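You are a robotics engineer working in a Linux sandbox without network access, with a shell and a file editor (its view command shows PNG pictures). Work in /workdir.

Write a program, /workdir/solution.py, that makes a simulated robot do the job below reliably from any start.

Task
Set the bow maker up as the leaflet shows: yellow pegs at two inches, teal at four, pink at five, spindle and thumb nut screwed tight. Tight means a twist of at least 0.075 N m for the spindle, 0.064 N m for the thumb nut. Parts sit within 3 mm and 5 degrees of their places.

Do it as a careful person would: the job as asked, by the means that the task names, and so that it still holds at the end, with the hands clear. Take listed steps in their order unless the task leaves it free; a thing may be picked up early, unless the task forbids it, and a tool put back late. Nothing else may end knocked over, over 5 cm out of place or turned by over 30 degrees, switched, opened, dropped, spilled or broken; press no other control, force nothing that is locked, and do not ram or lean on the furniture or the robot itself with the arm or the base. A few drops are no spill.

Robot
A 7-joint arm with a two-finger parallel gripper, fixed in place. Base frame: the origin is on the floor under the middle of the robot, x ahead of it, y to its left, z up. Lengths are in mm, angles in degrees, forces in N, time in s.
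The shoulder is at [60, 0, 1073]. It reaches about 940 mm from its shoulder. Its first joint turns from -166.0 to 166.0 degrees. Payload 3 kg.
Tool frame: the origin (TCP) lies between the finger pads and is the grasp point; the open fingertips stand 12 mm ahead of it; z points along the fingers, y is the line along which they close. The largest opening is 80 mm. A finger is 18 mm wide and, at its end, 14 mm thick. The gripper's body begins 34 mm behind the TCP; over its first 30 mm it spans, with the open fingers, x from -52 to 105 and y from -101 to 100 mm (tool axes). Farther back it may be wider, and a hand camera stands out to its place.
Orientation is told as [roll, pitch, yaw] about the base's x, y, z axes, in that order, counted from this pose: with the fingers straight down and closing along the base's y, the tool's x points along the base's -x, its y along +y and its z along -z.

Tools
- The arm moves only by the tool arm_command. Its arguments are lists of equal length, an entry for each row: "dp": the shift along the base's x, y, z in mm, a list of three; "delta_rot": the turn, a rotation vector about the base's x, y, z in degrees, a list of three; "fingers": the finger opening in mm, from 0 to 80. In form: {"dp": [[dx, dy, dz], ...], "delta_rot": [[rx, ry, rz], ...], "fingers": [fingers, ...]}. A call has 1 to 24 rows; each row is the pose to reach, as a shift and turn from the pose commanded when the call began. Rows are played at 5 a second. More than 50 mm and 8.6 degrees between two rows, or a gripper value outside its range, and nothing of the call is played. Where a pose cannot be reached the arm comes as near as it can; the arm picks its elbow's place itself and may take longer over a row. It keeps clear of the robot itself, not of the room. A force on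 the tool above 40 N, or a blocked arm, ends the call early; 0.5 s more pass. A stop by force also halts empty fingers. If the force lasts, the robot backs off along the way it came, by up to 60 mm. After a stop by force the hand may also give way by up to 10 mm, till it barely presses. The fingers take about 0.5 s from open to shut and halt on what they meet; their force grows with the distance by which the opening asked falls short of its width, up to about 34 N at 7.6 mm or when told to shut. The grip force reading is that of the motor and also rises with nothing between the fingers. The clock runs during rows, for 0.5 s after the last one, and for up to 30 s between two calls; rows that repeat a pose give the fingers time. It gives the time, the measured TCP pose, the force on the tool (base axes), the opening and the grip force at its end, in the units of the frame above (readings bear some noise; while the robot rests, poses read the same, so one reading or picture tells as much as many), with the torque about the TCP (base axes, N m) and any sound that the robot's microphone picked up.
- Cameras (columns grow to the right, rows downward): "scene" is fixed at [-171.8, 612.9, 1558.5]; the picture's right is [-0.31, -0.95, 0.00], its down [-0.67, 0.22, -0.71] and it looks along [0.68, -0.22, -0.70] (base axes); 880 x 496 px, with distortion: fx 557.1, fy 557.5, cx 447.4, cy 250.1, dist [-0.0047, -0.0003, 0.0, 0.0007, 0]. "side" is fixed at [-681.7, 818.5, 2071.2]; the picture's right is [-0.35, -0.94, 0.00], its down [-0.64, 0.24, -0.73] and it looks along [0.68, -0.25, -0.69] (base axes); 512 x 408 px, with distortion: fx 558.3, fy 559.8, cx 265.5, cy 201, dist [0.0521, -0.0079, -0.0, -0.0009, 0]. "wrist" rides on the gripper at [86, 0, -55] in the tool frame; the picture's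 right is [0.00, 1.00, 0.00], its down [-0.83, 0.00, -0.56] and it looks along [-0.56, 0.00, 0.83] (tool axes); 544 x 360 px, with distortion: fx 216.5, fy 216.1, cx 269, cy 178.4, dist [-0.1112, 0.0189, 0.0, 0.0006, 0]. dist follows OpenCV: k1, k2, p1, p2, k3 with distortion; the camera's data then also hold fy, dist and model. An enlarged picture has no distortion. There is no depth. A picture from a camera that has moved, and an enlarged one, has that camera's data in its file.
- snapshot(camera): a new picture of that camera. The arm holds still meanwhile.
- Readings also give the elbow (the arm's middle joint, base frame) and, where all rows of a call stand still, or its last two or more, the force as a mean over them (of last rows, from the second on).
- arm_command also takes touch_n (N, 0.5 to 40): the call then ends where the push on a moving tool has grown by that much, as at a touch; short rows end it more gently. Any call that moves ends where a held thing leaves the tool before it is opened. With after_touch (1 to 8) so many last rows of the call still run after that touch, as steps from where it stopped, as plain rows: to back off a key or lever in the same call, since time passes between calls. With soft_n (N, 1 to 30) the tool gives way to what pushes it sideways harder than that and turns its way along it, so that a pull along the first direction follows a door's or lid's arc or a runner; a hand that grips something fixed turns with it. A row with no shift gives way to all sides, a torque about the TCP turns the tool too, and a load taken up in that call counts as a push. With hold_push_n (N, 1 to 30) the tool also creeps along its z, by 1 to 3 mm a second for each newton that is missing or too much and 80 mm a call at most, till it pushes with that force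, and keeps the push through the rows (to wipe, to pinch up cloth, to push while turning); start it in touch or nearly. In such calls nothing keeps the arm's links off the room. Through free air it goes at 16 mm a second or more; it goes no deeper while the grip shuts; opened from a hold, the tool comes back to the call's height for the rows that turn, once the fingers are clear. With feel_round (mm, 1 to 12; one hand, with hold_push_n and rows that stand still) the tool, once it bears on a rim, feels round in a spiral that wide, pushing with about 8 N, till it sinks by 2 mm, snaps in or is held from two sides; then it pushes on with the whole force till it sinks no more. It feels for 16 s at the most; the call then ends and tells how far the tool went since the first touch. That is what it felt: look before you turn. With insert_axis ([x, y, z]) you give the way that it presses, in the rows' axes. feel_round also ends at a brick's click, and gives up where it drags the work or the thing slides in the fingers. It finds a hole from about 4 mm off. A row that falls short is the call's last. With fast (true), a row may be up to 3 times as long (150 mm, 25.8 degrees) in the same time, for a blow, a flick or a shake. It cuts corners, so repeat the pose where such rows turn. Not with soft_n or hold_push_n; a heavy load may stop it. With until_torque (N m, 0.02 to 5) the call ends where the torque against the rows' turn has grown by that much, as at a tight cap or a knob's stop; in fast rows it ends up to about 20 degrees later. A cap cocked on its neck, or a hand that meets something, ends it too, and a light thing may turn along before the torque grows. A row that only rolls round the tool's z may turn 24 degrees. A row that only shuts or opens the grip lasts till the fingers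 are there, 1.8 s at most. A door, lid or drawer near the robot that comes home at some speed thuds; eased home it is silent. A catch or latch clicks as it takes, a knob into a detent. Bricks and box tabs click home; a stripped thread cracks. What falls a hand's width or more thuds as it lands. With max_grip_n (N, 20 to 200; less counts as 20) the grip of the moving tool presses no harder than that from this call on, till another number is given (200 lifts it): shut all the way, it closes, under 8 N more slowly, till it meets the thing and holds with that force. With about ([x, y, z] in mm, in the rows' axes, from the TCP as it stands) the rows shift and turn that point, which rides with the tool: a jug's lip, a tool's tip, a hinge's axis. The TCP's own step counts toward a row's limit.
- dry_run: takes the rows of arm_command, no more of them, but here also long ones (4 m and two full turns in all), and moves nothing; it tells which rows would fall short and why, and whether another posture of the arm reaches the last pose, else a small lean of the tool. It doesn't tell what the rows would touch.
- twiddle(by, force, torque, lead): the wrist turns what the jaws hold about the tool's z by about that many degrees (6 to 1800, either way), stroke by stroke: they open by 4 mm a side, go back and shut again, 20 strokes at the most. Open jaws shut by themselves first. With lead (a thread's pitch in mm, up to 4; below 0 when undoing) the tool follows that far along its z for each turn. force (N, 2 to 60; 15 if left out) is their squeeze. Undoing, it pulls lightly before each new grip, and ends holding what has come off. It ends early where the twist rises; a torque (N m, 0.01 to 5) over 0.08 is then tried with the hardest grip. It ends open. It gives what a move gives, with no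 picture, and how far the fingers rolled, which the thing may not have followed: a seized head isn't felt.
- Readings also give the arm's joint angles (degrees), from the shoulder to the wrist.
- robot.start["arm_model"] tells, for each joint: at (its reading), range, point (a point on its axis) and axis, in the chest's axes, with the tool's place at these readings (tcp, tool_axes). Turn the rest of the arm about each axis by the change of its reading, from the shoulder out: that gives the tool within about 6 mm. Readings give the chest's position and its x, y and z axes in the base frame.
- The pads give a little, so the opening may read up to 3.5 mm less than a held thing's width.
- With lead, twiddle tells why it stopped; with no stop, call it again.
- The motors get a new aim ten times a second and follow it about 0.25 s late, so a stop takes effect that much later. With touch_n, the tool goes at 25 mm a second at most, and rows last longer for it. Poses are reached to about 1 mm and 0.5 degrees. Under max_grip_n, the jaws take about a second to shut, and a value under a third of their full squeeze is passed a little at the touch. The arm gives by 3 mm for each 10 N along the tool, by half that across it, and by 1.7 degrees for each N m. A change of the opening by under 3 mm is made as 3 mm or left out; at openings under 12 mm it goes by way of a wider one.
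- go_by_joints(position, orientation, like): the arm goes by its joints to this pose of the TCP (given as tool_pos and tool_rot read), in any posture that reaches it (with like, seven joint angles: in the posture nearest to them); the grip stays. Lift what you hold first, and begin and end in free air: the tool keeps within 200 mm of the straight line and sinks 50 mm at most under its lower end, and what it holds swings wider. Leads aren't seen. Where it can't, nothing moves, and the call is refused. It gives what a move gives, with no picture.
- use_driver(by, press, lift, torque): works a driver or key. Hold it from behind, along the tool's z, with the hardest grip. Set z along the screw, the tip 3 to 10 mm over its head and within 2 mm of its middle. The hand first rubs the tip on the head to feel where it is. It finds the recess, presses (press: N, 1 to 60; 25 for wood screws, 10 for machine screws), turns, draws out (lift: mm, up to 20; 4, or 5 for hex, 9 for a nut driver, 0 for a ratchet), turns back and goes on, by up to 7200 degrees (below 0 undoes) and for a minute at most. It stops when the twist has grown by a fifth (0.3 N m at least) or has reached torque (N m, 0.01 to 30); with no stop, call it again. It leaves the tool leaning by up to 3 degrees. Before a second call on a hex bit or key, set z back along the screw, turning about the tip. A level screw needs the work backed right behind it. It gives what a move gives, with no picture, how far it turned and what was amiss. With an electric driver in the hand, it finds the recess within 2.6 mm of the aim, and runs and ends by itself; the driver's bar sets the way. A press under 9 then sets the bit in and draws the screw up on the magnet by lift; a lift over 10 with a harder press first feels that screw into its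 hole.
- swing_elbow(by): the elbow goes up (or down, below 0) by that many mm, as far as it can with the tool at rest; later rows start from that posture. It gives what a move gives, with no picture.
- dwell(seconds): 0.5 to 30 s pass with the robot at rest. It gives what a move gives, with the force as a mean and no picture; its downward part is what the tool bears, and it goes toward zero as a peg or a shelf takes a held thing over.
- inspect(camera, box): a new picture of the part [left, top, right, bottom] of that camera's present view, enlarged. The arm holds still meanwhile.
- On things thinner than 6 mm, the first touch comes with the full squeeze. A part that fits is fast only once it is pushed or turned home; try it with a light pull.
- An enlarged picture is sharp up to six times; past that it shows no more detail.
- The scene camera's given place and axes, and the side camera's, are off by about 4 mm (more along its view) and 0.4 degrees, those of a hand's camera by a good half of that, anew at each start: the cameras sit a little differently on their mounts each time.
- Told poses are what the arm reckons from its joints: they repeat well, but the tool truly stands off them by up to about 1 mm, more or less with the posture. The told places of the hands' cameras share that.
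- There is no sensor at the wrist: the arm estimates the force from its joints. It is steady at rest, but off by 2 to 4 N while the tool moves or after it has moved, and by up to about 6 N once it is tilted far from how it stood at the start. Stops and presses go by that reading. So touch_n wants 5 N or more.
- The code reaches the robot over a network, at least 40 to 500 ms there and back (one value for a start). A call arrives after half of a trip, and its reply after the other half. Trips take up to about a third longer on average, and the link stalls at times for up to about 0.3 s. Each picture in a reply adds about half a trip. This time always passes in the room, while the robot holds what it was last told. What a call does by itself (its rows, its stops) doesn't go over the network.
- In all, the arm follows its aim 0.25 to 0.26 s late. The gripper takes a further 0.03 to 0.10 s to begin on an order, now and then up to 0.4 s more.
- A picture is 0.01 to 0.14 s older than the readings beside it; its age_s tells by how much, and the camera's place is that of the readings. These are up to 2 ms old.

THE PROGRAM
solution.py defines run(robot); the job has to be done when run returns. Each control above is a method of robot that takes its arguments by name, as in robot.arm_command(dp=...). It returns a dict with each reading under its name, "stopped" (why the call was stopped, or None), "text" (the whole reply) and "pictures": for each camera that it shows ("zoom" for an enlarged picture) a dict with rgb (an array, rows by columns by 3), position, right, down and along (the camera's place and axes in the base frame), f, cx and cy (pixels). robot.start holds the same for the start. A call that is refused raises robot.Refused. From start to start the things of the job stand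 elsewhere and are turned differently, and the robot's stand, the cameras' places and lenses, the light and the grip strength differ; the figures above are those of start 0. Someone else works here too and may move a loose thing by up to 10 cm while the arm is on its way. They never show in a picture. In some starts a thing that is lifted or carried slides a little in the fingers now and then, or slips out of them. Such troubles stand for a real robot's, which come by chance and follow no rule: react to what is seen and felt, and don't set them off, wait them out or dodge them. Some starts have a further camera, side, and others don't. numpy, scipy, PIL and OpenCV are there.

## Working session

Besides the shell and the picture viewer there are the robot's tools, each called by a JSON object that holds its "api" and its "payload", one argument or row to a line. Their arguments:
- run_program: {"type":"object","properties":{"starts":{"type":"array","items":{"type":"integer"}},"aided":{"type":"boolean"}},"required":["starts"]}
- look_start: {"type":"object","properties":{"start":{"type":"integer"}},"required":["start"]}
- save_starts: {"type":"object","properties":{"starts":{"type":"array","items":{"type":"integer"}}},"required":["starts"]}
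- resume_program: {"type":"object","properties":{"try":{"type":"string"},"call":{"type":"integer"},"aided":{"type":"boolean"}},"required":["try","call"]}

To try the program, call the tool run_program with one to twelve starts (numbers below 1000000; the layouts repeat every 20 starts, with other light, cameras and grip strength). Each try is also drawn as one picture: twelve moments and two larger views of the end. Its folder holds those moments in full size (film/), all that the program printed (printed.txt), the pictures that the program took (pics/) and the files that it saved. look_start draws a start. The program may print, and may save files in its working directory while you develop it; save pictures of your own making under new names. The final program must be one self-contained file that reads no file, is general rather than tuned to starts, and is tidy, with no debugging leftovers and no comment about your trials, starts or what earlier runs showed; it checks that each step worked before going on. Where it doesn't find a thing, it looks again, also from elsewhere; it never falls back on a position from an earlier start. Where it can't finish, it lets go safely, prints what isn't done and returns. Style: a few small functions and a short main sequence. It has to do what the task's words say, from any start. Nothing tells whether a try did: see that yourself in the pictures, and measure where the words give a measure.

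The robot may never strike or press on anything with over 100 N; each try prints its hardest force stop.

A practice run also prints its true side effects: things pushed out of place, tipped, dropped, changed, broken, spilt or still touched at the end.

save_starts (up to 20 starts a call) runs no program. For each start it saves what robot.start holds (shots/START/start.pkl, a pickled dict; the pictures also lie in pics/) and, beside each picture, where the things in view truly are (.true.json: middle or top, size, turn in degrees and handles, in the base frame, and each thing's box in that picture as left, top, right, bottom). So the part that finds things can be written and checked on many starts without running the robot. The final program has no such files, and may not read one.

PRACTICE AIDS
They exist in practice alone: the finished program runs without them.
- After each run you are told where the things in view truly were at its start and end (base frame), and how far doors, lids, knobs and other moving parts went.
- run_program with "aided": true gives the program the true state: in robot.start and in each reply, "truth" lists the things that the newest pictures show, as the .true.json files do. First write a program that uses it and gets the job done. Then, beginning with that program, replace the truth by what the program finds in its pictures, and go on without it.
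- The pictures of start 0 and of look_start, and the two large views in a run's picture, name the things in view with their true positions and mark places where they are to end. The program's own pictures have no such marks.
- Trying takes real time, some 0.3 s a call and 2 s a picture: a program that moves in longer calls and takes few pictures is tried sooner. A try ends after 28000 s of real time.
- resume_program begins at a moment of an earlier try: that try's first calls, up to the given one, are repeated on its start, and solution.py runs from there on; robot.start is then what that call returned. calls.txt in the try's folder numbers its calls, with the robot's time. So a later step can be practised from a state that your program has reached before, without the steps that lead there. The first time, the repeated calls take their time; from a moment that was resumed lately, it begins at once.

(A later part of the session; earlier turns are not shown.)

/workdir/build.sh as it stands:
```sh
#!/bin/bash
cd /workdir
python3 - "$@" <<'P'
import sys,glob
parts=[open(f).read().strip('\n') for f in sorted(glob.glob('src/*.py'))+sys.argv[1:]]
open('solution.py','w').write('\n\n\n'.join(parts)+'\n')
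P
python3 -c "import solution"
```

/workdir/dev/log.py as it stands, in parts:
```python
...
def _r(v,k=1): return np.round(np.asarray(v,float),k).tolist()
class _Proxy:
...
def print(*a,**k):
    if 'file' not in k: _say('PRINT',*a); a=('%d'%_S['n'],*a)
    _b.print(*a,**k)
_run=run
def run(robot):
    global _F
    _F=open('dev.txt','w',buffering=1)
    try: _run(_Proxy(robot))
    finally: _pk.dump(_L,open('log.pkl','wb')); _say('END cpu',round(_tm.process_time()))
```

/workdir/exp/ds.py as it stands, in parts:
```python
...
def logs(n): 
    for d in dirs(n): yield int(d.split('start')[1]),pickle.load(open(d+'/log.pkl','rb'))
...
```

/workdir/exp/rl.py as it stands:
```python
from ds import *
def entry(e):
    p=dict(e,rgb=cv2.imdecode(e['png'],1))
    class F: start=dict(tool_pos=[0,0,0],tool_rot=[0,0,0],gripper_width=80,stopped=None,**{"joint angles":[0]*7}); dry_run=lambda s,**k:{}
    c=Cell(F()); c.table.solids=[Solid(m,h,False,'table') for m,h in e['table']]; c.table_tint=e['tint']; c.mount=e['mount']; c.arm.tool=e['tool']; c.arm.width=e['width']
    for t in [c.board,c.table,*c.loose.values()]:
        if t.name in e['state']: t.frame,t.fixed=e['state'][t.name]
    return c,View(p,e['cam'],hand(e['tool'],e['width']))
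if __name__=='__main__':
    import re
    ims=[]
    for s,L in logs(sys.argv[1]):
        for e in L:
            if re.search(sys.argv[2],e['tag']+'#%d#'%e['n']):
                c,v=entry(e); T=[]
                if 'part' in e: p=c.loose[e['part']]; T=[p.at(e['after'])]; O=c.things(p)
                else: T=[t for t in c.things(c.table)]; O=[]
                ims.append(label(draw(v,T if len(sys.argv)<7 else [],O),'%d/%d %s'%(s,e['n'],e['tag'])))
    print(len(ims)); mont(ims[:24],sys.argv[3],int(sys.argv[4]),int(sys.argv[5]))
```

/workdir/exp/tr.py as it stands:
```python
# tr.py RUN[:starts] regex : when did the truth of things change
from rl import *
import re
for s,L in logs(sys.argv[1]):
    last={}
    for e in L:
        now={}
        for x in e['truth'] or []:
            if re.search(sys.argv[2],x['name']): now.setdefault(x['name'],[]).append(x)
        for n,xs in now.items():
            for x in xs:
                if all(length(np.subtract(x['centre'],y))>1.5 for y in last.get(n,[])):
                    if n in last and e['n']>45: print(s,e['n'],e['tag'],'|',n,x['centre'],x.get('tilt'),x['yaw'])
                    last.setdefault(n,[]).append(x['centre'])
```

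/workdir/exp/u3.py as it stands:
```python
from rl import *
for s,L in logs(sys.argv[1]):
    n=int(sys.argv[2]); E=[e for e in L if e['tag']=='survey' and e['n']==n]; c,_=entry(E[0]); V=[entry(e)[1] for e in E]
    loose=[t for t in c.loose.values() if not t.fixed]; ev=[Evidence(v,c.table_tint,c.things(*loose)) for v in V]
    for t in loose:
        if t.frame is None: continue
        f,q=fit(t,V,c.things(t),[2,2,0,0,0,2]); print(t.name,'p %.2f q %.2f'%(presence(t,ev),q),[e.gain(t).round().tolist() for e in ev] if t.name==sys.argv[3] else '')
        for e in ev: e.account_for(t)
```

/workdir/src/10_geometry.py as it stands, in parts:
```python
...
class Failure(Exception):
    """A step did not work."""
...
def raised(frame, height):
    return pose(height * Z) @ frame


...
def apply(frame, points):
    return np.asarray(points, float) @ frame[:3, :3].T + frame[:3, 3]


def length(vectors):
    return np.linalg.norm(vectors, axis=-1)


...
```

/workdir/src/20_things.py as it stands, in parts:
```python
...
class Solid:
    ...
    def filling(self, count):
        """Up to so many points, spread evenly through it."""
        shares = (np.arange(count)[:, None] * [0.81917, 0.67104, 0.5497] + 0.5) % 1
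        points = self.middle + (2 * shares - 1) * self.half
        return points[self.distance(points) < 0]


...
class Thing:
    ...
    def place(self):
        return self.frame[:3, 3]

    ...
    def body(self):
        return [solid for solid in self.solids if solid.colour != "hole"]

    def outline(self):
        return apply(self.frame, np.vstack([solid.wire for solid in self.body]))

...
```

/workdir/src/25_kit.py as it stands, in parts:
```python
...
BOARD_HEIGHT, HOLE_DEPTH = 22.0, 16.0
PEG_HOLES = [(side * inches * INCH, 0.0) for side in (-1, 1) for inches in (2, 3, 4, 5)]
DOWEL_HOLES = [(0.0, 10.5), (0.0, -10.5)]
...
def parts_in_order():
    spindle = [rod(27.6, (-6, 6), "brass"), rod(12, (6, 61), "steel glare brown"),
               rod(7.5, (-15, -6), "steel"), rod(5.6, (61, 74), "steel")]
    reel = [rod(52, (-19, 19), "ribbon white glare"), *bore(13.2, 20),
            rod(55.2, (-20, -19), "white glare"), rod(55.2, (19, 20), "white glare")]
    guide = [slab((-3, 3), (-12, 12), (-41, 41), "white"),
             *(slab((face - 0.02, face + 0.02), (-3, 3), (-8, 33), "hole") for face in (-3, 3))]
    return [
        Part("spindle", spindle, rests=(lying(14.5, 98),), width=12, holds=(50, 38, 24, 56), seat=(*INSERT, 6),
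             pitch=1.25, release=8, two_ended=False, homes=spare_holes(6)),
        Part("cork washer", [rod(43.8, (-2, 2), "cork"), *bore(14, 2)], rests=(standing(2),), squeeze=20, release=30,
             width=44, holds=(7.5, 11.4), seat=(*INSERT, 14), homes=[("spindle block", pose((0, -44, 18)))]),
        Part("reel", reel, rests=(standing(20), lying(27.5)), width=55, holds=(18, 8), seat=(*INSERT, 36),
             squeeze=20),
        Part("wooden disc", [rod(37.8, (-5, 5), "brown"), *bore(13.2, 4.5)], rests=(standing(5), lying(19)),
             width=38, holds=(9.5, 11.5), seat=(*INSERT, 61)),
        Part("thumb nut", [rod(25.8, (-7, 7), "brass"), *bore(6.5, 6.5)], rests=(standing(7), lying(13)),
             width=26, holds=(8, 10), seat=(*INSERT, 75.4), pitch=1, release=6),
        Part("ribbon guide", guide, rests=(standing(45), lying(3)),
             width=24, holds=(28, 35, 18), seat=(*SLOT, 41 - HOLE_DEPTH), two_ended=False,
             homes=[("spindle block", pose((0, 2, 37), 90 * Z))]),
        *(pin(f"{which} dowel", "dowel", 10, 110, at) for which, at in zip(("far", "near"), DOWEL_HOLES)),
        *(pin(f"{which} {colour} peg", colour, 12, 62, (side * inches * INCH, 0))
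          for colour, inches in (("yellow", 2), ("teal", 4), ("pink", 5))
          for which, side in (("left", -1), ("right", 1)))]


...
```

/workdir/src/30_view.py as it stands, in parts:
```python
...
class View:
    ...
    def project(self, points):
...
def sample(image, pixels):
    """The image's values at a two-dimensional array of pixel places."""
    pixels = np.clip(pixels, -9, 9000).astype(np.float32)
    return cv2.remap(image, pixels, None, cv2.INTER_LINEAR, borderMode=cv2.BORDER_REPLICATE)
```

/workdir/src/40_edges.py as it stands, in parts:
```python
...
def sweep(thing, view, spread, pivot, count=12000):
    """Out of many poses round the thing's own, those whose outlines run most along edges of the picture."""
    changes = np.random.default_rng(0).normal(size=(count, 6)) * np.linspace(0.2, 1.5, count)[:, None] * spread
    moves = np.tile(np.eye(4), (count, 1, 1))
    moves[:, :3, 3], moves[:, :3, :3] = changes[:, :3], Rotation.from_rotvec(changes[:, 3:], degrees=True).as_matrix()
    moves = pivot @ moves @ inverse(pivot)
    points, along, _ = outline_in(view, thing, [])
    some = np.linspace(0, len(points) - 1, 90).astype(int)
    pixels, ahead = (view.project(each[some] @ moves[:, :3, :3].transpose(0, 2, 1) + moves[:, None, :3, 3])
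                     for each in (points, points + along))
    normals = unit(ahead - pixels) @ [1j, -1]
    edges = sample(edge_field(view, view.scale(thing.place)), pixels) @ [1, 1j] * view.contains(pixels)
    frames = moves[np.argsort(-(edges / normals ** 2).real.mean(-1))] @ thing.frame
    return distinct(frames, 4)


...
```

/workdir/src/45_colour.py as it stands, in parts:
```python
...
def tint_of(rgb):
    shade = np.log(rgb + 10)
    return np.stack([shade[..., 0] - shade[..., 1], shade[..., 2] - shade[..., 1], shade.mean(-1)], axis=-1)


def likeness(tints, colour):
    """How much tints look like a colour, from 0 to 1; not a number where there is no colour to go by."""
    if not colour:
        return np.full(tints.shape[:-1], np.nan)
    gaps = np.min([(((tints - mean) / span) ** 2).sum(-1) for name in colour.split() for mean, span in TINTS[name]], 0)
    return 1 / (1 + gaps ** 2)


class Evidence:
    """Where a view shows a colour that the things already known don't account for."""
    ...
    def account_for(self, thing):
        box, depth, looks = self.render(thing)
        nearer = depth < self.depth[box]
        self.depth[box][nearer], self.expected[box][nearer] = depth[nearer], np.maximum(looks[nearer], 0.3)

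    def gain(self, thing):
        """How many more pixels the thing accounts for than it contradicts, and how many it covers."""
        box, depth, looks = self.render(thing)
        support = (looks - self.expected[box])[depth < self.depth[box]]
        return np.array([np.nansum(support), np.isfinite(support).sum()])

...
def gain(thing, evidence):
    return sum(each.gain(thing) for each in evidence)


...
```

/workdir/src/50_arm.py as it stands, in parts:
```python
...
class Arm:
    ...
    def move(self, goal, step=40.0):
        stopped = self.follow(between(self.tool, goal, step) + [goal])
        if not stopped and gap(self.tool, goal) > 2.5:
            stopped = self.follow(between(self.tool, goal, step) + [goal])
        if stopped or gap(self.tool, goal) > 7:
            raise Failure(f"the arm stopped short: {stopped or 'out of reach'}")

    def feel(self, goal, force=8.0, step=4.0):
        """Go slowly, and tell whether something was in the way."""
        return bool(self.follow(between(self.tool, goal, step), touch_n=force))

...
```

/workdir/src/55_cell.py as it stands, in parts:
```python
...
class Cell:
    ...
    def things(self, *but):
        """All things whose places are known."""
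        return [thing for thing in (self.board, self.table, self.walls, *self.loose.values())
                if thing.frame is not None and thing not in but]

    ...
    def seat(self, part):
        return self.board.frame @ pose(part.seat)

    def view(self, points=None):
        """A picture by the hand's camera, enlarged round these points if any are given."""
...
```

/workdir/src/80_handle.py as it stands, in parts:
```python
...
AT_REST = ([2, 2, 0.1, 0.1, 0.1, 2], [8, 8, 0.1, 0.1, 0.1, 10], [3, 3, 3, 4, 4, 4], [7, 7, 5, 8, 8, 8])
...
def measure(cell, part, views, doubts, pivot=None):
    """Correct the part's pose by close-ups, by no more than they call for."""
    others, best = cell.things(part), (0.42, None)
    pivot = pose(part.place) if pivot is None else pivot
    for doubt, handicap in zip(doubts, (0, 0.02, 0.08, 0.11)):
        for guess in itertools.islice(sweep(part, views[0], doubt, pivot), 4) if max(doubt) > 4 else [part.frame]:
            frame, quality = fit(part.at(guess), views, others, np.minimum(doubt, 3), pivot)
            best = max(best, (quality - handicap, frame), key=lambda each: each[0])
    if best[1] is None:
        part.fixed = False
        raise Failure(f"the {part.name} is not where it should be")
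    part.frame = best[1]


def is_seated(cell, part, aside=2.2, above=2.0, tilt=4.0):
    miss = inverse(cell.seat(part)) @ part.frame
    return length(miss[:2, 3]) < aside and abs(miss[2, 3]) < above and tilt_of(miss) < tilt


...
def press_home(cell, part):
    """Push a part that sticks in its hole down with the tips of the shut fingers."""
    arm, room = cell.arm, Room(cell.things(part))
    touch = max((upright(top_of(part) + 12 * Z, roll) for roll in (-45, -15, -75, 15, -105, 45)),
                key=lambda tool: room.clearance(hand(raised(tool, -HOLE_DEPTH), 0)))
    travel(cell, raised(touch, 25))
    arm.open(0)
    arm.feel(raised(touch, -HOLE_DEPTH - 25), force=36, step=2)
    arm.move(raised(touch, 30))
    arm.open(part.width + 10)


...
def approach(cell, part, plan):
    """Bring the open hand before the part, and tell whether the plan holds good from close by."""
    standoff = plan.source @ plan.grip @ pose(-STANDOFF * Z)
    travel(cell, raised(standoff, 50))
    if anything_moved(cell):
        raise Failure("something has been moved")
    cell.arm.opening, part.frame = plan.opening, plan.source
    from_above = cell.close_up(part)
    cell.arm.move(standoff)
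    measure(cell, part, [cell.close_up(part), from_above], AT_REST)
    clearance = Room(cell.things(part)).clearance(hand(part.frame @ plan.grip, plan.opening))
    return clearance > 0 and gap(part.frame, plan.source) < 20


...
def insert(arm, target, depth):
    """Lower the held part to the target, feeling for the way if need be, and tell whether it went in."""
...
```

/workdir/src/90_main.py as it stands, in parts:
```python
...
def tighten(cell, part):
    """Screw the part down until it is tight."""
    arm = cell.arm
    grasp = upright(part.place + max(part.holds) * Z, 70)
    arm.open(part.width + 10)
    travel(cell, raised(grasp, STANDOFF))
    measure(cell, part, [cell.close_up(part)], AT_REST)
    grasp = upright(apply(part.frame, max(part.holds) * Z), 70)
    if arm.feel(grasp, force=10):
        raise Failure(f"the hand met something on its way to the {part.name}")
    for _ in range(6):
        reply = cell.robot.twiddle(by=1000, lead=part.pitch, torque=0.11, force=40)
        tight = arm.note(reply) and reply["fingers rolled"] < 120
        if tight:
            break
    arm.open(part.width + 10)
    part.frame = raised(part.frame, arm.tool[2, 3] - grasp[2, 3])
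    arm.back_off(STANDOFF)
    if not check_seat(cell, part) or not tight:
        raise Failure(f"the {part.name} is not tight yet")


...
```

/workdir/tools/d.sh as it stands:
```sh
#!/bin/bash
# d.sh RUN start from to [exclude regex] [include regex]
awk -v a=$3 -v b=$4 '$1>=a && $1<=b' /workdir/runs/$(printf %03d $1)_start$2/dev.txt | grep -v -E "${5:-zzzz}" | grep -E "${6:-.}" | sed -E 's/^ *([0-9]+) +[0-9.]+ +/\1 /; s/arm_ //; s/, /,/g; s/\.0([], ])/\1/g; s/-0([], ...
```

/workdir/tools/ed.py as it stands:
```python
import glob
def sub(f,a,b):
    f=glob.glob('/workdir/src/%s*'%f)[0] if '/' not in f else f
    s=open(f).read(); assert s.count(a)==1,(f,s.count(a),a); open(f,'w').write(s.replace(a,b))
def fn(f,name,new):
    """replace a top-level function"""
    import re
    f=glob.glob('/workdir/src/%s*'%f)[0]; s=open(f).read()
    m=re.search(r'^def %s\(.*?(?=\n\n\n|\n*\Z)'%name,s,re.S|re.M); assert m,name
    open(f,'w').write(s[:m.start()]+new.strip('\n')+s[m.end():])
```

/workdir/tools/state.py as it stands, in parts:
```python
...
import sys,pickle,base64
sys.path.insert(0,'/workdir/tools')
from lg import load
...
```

```bash
cd /workdir; cp solution.py /tmp/sol_020.py; git init -q . 2>/dev/null; printf 'runs\nshots\nv\n*.pkl\n__pycache__\nstart0\n' > .gitignore; git add -A >/dev/null 2>&1; git -c user.name=a -c user.email=a@b commit -qm "first complete" ; tools/d.sh 20 0 40 700 zzz 'STOCK|PRINT|twid|SOUND|press_home/feel' ; python3 exp/tr.py 20:0 'peg|leaflet|block' | awk '$2>380 && $2<600' | cut -c1-100; tools/d.sh 20 4 40 700 'touch@|changed by as much' 'STOCK|PRINT|twid|SOUND|STOP|press_home/feel'; grep -h SEAT runs/020*/dev.txt | sed -E 's/.*SEAT //; s/, /,/g' | tr '\n' ';'
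```

```text
112 tighten twid 0 [396.7,522.4,828.1] [0.1,1,71.4]  F [0.6,-0.5,-0.4] w 19.4 j7 -10.9 1000
113 tighten twid 0 [396.8,522.6,824.6] [0.5,0.7,91]  F [0.7,-0.5,0] w 19.4 j7 -29.4 899 STOP the twist at the wrist rose to the torque asked for
114 tighten twid 0 [396.7,522.6,824.6] [0.1,0.6,80.7]  F [1.5,-0.9,0] w 19.4 j7 -19.9 2 STOP the twist at the wrist rose to the torque asked for
253 tighten twid 0 [396.5,522,851] [0,0.6,71.4]  F [0.8,-0.6,-0.3] w 38.8 j7 -12.3 1000
254 tighten twid 0 [396.6,522.3,846.6] [-0.3,0.9,71.5]  F [0.1,-1.6,-2.1] w 38.8 j7 -12.1 925 STOP the twist at the wrist rose to the torque asked for
255 tighten twid 0 [396.7,522.3,846.6] [-0.3,0.9,66.3]  F [1.5,-1.3,-0.2] w 38.8 j7 -7.3 2 STOP the twist at the wrist rose to the torque asked for
442 PRINT something has been moved
459 STOCK {'left teal peg': None}
471 STOCK {'left teal peg': None}
483 STOCK {'left teal peg': None}
483 PRINT the left teal peg was not found
499 STOCK {'left teal peg': None}
511 STOCK {'left teal peg': None}
523 STOCK {'left teal peg': None}
523 PRINT the left teal peg was not found
539 STOCK {'left teal peg': None}
551 STOCK {'left teal peg': [701,181,775]}
677 PRINT The bow maker is set up.
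0 403 hand right yellow peg | loop peg [587.0, 341.0, 807.0] 1 -17.0
0 415 place right yellow peg | loop peg [586.0, 342.0, 777.0] 0 -17.0
0 567 hand left teal peg | loop peg [479.0, 449.0, 807.0] 0 -31.0
0 579 place left teal peg | loop peg [478.0, 450.0, 777.0] 0 -32.0
82 put/travel 12 [329.8,346.5,835.6] [-0.5,13.1,-8] err [-101.1,106.1,-0.5] F [1,2.7,2.1] w 0 j7 29.6  STOP stopped in row 8: the held thing left the tool; the commanded pose is now the measured one
82 PRINT the spindle slipped out of the fingers
99 STOCK {'spindle': [329,328,755]}
144 put/travel 4 [384.7,263.6,839.8] [0.1,49.8,154.6] err [0,0.6,-18.1] F [2.6,0.2,-0.2] w 0 j7 -31.1  STOP stopped in row 3: the held thing left the tool; the commanded pose is now the measured one
144 PRINT the spindle slipped out of the fingers
163 STOCK {'spindle': [436,270,755]}
222 tighten twid 0 [326.3,521.9,829.5] [-0.6,-0.6,76.9]  F [1.1,0.7,2] w 19.5 j7 -9.9 1000
223 tighten twid 0 [326.4,522,826.7] [-0.6,-0.2,110.8]  F [0.4,3.9,0.9] w 19.4 j7 -40.4 900 STOP the twist at the wrist rose to the torque asked for
224 tighten twid 0 [326.5,521.6,826.7] [-0.1,-0.2,108.8]  F [0.9,2.6,1.3] w 19.5 j7 -38.9 1 STOP the twist at the wrist rose to the torque asked for
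340 put/travel 4 [368.6,347.9,879.4] [0.3,-0.1,44.9] err [0.1,-0.4,0.3] F [0.9,1.6,1.8] w 0 j7 2.6  STOP stopped in row 4: the held thing left the tool; the commanded pose is now the measured one
340 PRINT the thumb nut slipped out of the fingers
357 STOCK {'thumb nut': [385,347,747]}
392 tighten twid 0 [326.1,521.6,851.7] [-0.7,0.7,77.3]  F [0.5,0.6,0.5] w 38.7 j7 -11.3 1000
393 tighten twid 0 [326.2,522.2,849] [-1.3,0.3,37.9]  F [2,1,0.6] w 38.7 j7 23.8 952 STOP the twist at the wrist rose to the torque asked for
394 tighten twid 0 [326.2,522.2,849.1] [-0.9,0.3,37.4]  F [2.4,1.1,1.4] w 38.7 j7 24 1 STOP the twist at the wrist rose to the torque asked for
499 press_home/feel 22 [473.6,371.7,868.4] [0.1,-0.3,42.1] err [1.7,1.7,12.6] F [-0.4,-2.8,27.1] w 0 j7 -7.2
500 press_home/feel 11 [474.8,372.8,868.1] [0.1,-0.5,42.1] err [3,2.7,34.2] F [2.3,0.7,2.8] w 0 j7 -7.2  STOP stopped in row 1: the force on the tool passed its limit at 49 N (the readings are from af
621 put/insert 2 [551.5,305.8,794.8] [0,2.4,0.9] err [0.6,-0.5,-14.2] F [0.3,0.3,0.9] w 12 j7 17  STOP stopped in row 2: it sank and bears again,or is held from two sides; the commanded pose is now th
681 put/insert 2 [568.3,288.7,794.9] [-0.2,1.1,-30.8] err [0.3,0.7,-14.6] F [2.2,0.8,1.2] w 11.8 j7 41.1  STOP stopped in row 2: it sank and bears again,or is held from two sides; the commanded pose i
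692 PRINT The bow maker is set up.
spindle True [0.1,0.1,0.2] 0.1;cork washer True [0.2,-0.2,0.3] 0.2;reel True [-0.3,0.3,0.3] 0.8;wooden disc True [0.2,-0.7,0.4] 0.3;thumb nut True [0.4,0.4,-0.3] 0.3;ribbon guide True [0.9,0.5,0.1] 0.6;far dowel True [0.1,0.1,-0.8] 0.4;near dowel True [0.3,-0.3,-0.4] 0.3;left yellow peg True [0.1,-0.3,-0.9] 0.2;right yellow peg True [-0.0,-0.2,-0.8] 0.1;left teal peg True [-0.1,-0.2,-0.6] 0.1;right teal peg True [-0.4,-0.1,-0.9] 0.1;left pink peg True [0.0,0.1,-0.7] 0.3;right pink peg True [-0.1,-0.2,-0.9] 0.1;spindle True [0.1,0.1,0.2] 0.1;cork washer True [0.5,0.3,0.4] 0.0;reel True [-0.3,-0.1,0.4] 0.7;wooden disc True [-0.0,-0.5,0.1] 0.4;thumb nut True [0.2,0.3,0.1] 0.4;ribbon guide True [-0.2,-0.2,0.2] 0.1;far dowel True [-0.1,0.1,-0.7] 0.5;near dowel False [0.2,0.2,6.8] 0.3;near dowel True [-0.0,1.5,-0.9] 1.3;left yellow peg True [0.1,-0.4,-0.8] 0.2;right yellow peg True [-0.2,0.0,-1.0] 0.1;left teal peg True [-0.5,-0.2,-0.8] 0.4;right teal peg True [-0.2,0.2,-0.9] 0.1;left pink peg True [-0.1,0.2,-0.5] 0.3;right pink peg True [-0.2,-0.2,-0.7] 0.2;bash: git: command not found
```

View /workdir/runs/020_start0/film.png

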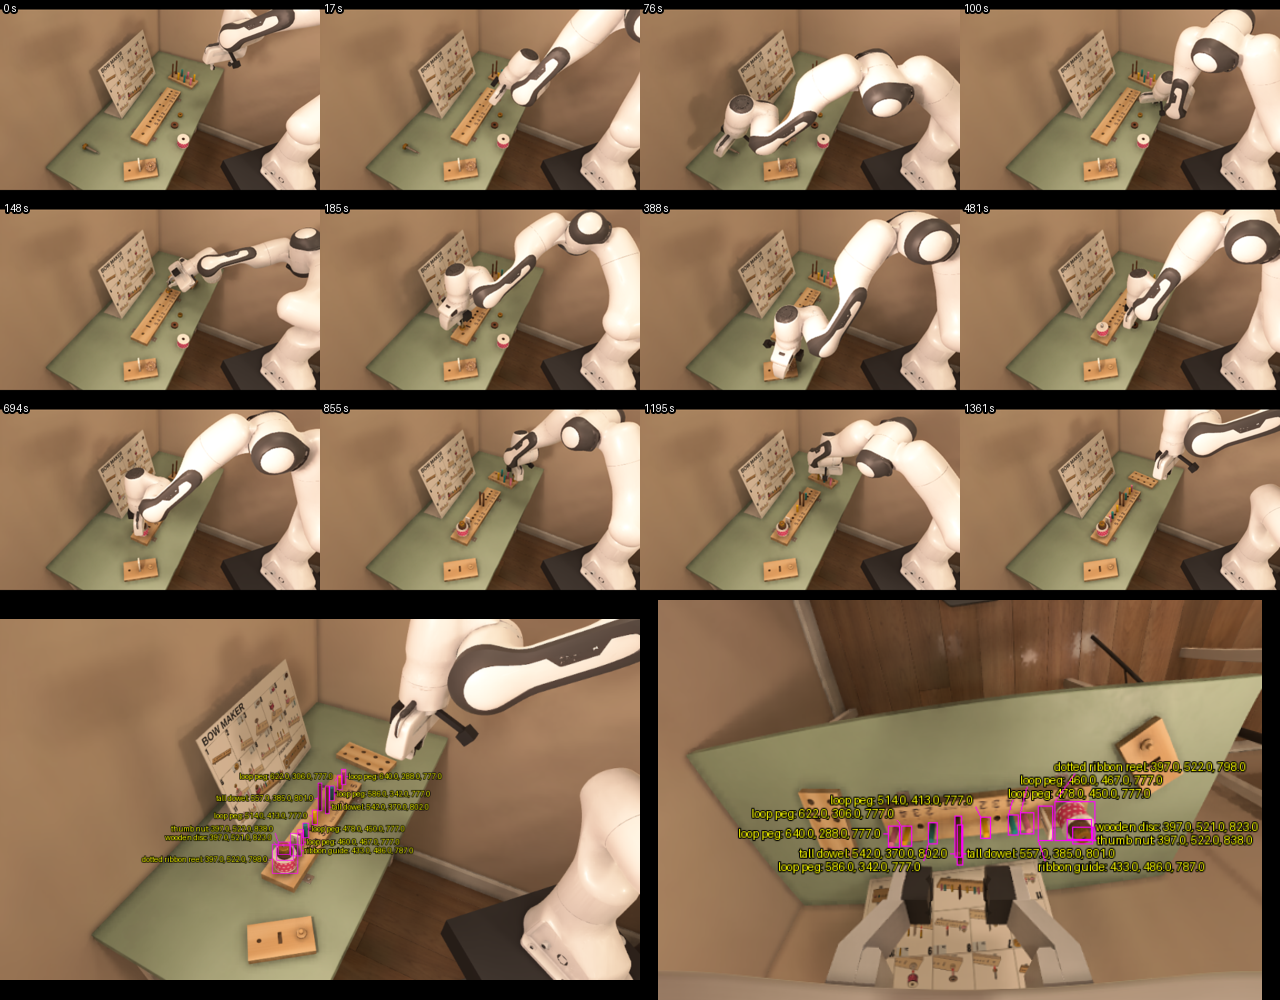

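```bash
cd /workdir && mkdir -p bak && cp -r src bak/src_020 && cat > exp/u5.py <<'E'
# gains of loose things in the wide views
from rl import *
for s,L in logs(sys.argv[1]):
    worst={}
    for e in L:
        if e['tag']!='wide': continue
        c,v=entry(e); loose=[t for t in c.things() if t.name in c.loose and not t.fixed]; ev=Evidence(v,c.table_tint,c.things(*loose))
        for t in sorted(loose,key=lambda each:-each.outline()[:,2].max()):
            a,b=ev.gain(t); r=(a+40)/(b+1); ev.account_for(t); k=t.name.replace('left ','').replace('right ','')
            if r<worst.get(k,(0.05,))[0]: worst[k]=(round(r,2),int(b),e['n'])
    print(s,worst)
E
python3 exp/u5.py 20 | sed 's/np.float64//g'; python3 exp/u3.py 20:0 459 'left teal peg' | grep peg; python3 exp/rl.py 20:0 'wide#44' v/a.png 1 800 x
```

```text
0 {'near dowel': ((-0.09), 205, 195), 'ribbon guide': ((-0.02), 490, 195), 'spindle block': ((-0.08), 179, 224), 'yellow peg': ((-0.22), 505, 391), 'teal peg': ((-0.48), 157, 442)}
4 {'cork washer': ((0.01), 1165, 72), 'yellow peg': ((-0.05), 232, 135), 'spindle block': ((-0.03), 746, 299)}
peg block p 0.28 q 0.81 
left teal peg p -0.28 q 0.46 [[0.0, 0.0], [-61.0, 213.0], [-50.0, 173.0], [-43.0, 150.0]]
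right teal peg p 0.36 q 0.76 
left pink peg p 0.48 q 0.83 
right pink peg p 0.39 q 0.78 
1
```

View /workdir/v/a.png

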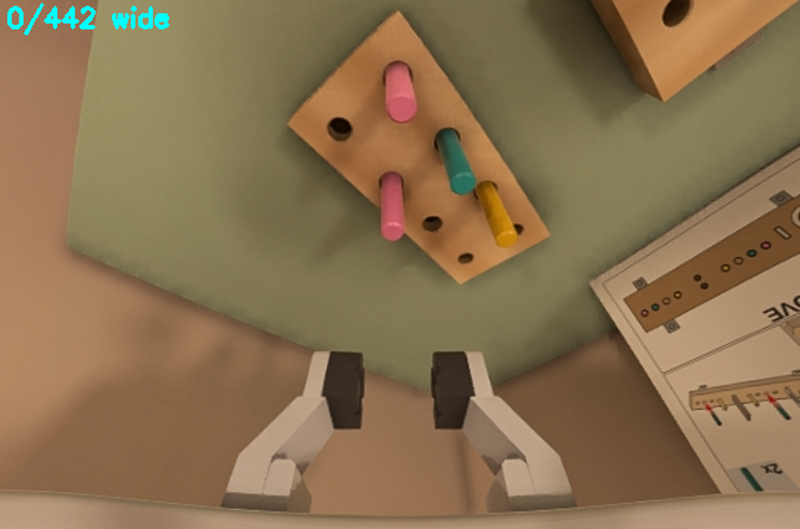

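```bash
cd /workdir && python3 - <<'P'
import sys; sys.path.insert(0,'exp')
from rl import *
for s,L in logs('20:0'):
    for n in (40,365,391,442):
        e=[e for e in L if e['n']>=n][0]; print(e['n'],{k.replace(' peg',''):f[0][:2,3].round().tolist() for k,f in e['state'].items() if k.endswith('peg')})
P
python3 exp/rl.py 20:0 'wide#3[0-9][0-9]|rest.*yellow' v/a.png 4 330 x; tools/d.sh 20 0 360 400 zzz 'MEAS|PLAN'
```

```text
42 {'left yellow': [690.0, 122.0], 'right yellow': [736.0, 207.0], 'left teal': [761.0, 173.0], 'right teal': [701.0, 181.0], 'left pink': [665.0, 156.0], 'right pink': [725.0, 148.0]}
367 {'left yellow': [514.0, 413.0], 'right yellow': [736.0, 207.0], 'left teal': [761.0, 173.0], 'right teal': [701.0, 181.0], 'left pink': [665.0, 156.0], 'right pink': [725.0, 148.0]}
391 {'left yellow': [514.0, 414.0], 'right yellow': [760.0, 174.0], 'left teal': [761.0, 173.0], 'right teal': [701.0, 181.0], 'left pink': [665.0, 156.0], 'right pink': [725.0, 148.0]}
442 {'left yellow': [514.0, 414.0], 'right yellow': [586.0, 342.0], 'left teal': [729.0, 148.0], 'right teal': [701.0, 181.0], 'left pink': [665.0, 156.0], 'right pink': [725.0, 148.0]}
10
367 MEASURE hand left yellow peg d [-1.5,-0.2,0.7] [0.1,-1.5,-0.5] q [0.76] 0.91 # 5 vs truth [-0.1,1,-0.8]
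379 MEASURE place left yellow peg d [-0.2,-0.3,-1.2] [-0.1,0.2,0] q [0.95] 0.95 # 0 vs truth [-0.6,0.6,-0.9]
380 PLAN right yellow peg final cost 1.1 grip [0,0,24] 0/-71 > 0/-92 2.8s
387 MEASURE rest right yellow peg d [24.1,-33,0.1] [0,0.2,-13.1] q [0.9] 0.94 # 4 vs truth [-1.9,1.4,0.4]
388 PLAN right yellow peg final cost 4.6 grip [0,0,24] 0/-111 > 0/-92 6.3s
394 MEASURE rest right yellow peg d [0.6,0.3,0] [0,0,0] q [0.91] 0.93 # 5 vs truth [-1.3,1.7,0.4]
```

View /workdir/v/a.png

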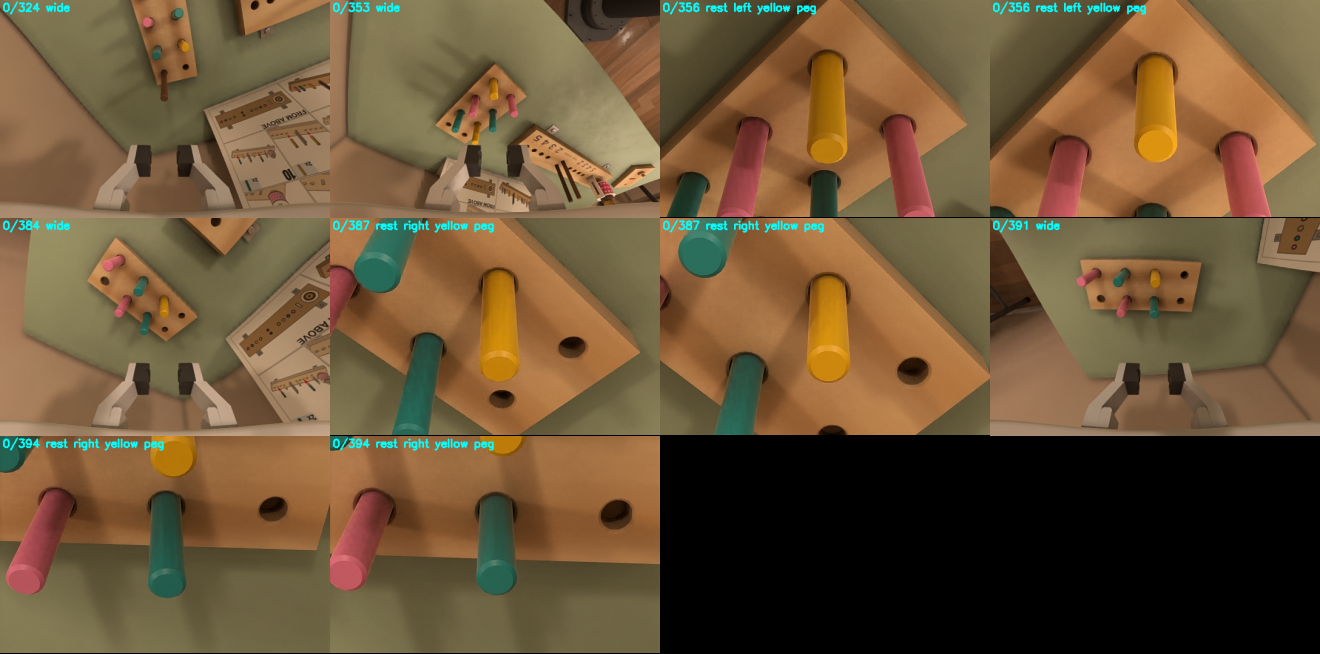

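```bash
cd /workdir && python3 - <<'P'
import sys; sys.path.insert(0,'/workdir/tools')
from ed import *
sub('40','normal(size=(count, 6)) * np.linspace(0.2, 1.5, count)[:, None] * spread','uniform(-1, 1, (count, 6)) * np.linspace(0.3, 2.6, count)[:, None] * spread')
sub('80','''            best = max(best, (quality - handicap, frame), key=lambda each: each[0])''','''            score = quality - handicap - 0.003 * length(frame[:3, 3] - part.place)
            best = max(best, (score, frame), key=lambda each: each[0])''')
sub('25','''PEG_HOLES = ''','''PEG_INCHES = {"yellow": 2, "teal": 4, "pink": 5}
PEG_HOLES = ''')
sub('25','''          for colour, inches in (("yellow", 2), ("teal", 4), ("pink", 5))
          for which''','''          for colour, inches in PEG_INCHES.items() for which''')
sub('80','''def is_seated(''','''def check_colour(cell, part, view):
    core = part.body[0]
    tints = tint_of(sample(view.rgb, view.project(apply(part.frame, [core.filling(80)])))) - cell.table_tint
    if core.colour in PEG_INCHES and core.colour != max(PEG_INCHES, key=lambda each: likeness(tints, each).mean()):
        part.frame = None
        raise Failure(f"this is not the {part.name}")


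def is_seated(''')
sub('80','''from_above], AT_REST)
''','''from_above], AT_REST)
    check_colour(cell, part, from_above)
''')
sub('80','''    arm.feel(raised(touch, -HOLE_DEPTH - 25), force=36, step=2)
''','''    arm.move(raised(touch, 4))
    arm.feel(raised(touch, cell.seat(part)[2, 3] - part.place[2] - 23), force=35, step=2)
''')
sub('90','''    for _ in range(6):
        reply = cell.robot.twiddle(by=1000, lead=part.pitch, torque=0.11, force=40)''','''    for torque in (0.11, 0.11, 0.11, 0.11, 0.095, 0.085):
        reply = cell.robot.twiddle(by=1000, lead=part.pitch, torque=torque, force=40)''')
P
./build.sh dev/log.py; ls runs/020_start0 runs/020_start0/film | head -40 | tr '\n' ' '; cat > exp/u6.py <<'E'
from rl import *
for s,L in logs(sys.argv[1]):
    out=[]
    for e in L:
        if e.get('kind')=='rest' and 'peg' in e['part']:
            c,v=entry(e); p=c.loose[e['part']]; p.frame=e['after']
            t=tint_of(sample(v.rgb,v.project(apply(p.frame,[p.body[0].filling(80)]))))-c.table_tint
            out.append(p.body[0].colour[0]+':'+'/'.join('%d'%(100*likeness(t,k).mean()) for k in PEG_INCHES))
    print(s,*out)
E
python3 exp/u6.py 20
```

```text
runs/020_start0: calls.txt dev.txt film film.png log.pkl pics printed.txt solution.py  runs/020_start0/film: 00_0s.png 01_17s.png 02_76s.png 03_100s.png 04_148s.png 05_185s.png 06_388s.png 07_481s.png 08_694s.png 09_855s.png 10_1195s.png 11_1361s.png 0 y:58/0/0 y:82/0/0 y:65/0/0 y:0/82/0 y:0/80/0 y:0/82/0 t:6/2/0 t:5/0/0 t:9/1/0 t:0/0/85 t:5/1/10 t:1/1/26 t:0/78/0 t:0/85/0 t:8/1/0 t:49/0/0 t:49/0/0 t:74/0/0 p:0/0/82 p:0/0/87 p:0/0/80 p:0/0/82
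4 y:44/0/0 y:55/0/0 y:60/0/0 y:76/0/0 t:0/80/0 t:0/85/0 t:0/73/0 t:0/83/0 p:0/1/61 p:0/1/66 p:0/0/75 p:0/0/80
```

```bash
cd /workdir && python3 - <<'P'
import sys; sys.path.insert(0,'/workdir/tools')
from ed import *
sub('/workdir/dev/log.py','''    try: _run(_Proxy(robot))
''','''    try: _run(_Proxy(robot)); _judge(robot)
''')
sub('/workdir/dev/log.py','''_run=run
''','''def _judge(robot):
    c=_S['cell']; T=robot.snapshot(camera='wrist').get('truth')
    if not T: return
    bad=[]; worst=np.zeros(2)
    for p in c.parts:
        xs=[x for x in T if x['name'].split()[-1]==p.name.split()[-1]]
        if p.name.endswith('peg'):
            if len(xs)==6: k=list(PEG_INCHES).index(p.name.split()[1]); xs=xs[2*k:2*k+2]
            else: bad.append('pegs?')
        if not xs: bad.append(p.name+'?'); continue
        want=apply(c.seat(p),[0,0,29.5*(p.name=='spindle')]); x=min(xs,key=lambda x:length(want-x['centre'])); m=[length(want-x['centre']),min(x['tilt'],180-x['tilt']) if p.two_ended else x['tilt']]
        worst=np.maximum(worst,m)
        if m[0]>2.5 or m[1]>3: bad.append((p.name,_r(x['centre']-want),x['tilt']))
    print('JUDGE',_r(worst),bad)
_run=run
''')
P
./build.sh dev/log.py
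```

```text
(no output)
```

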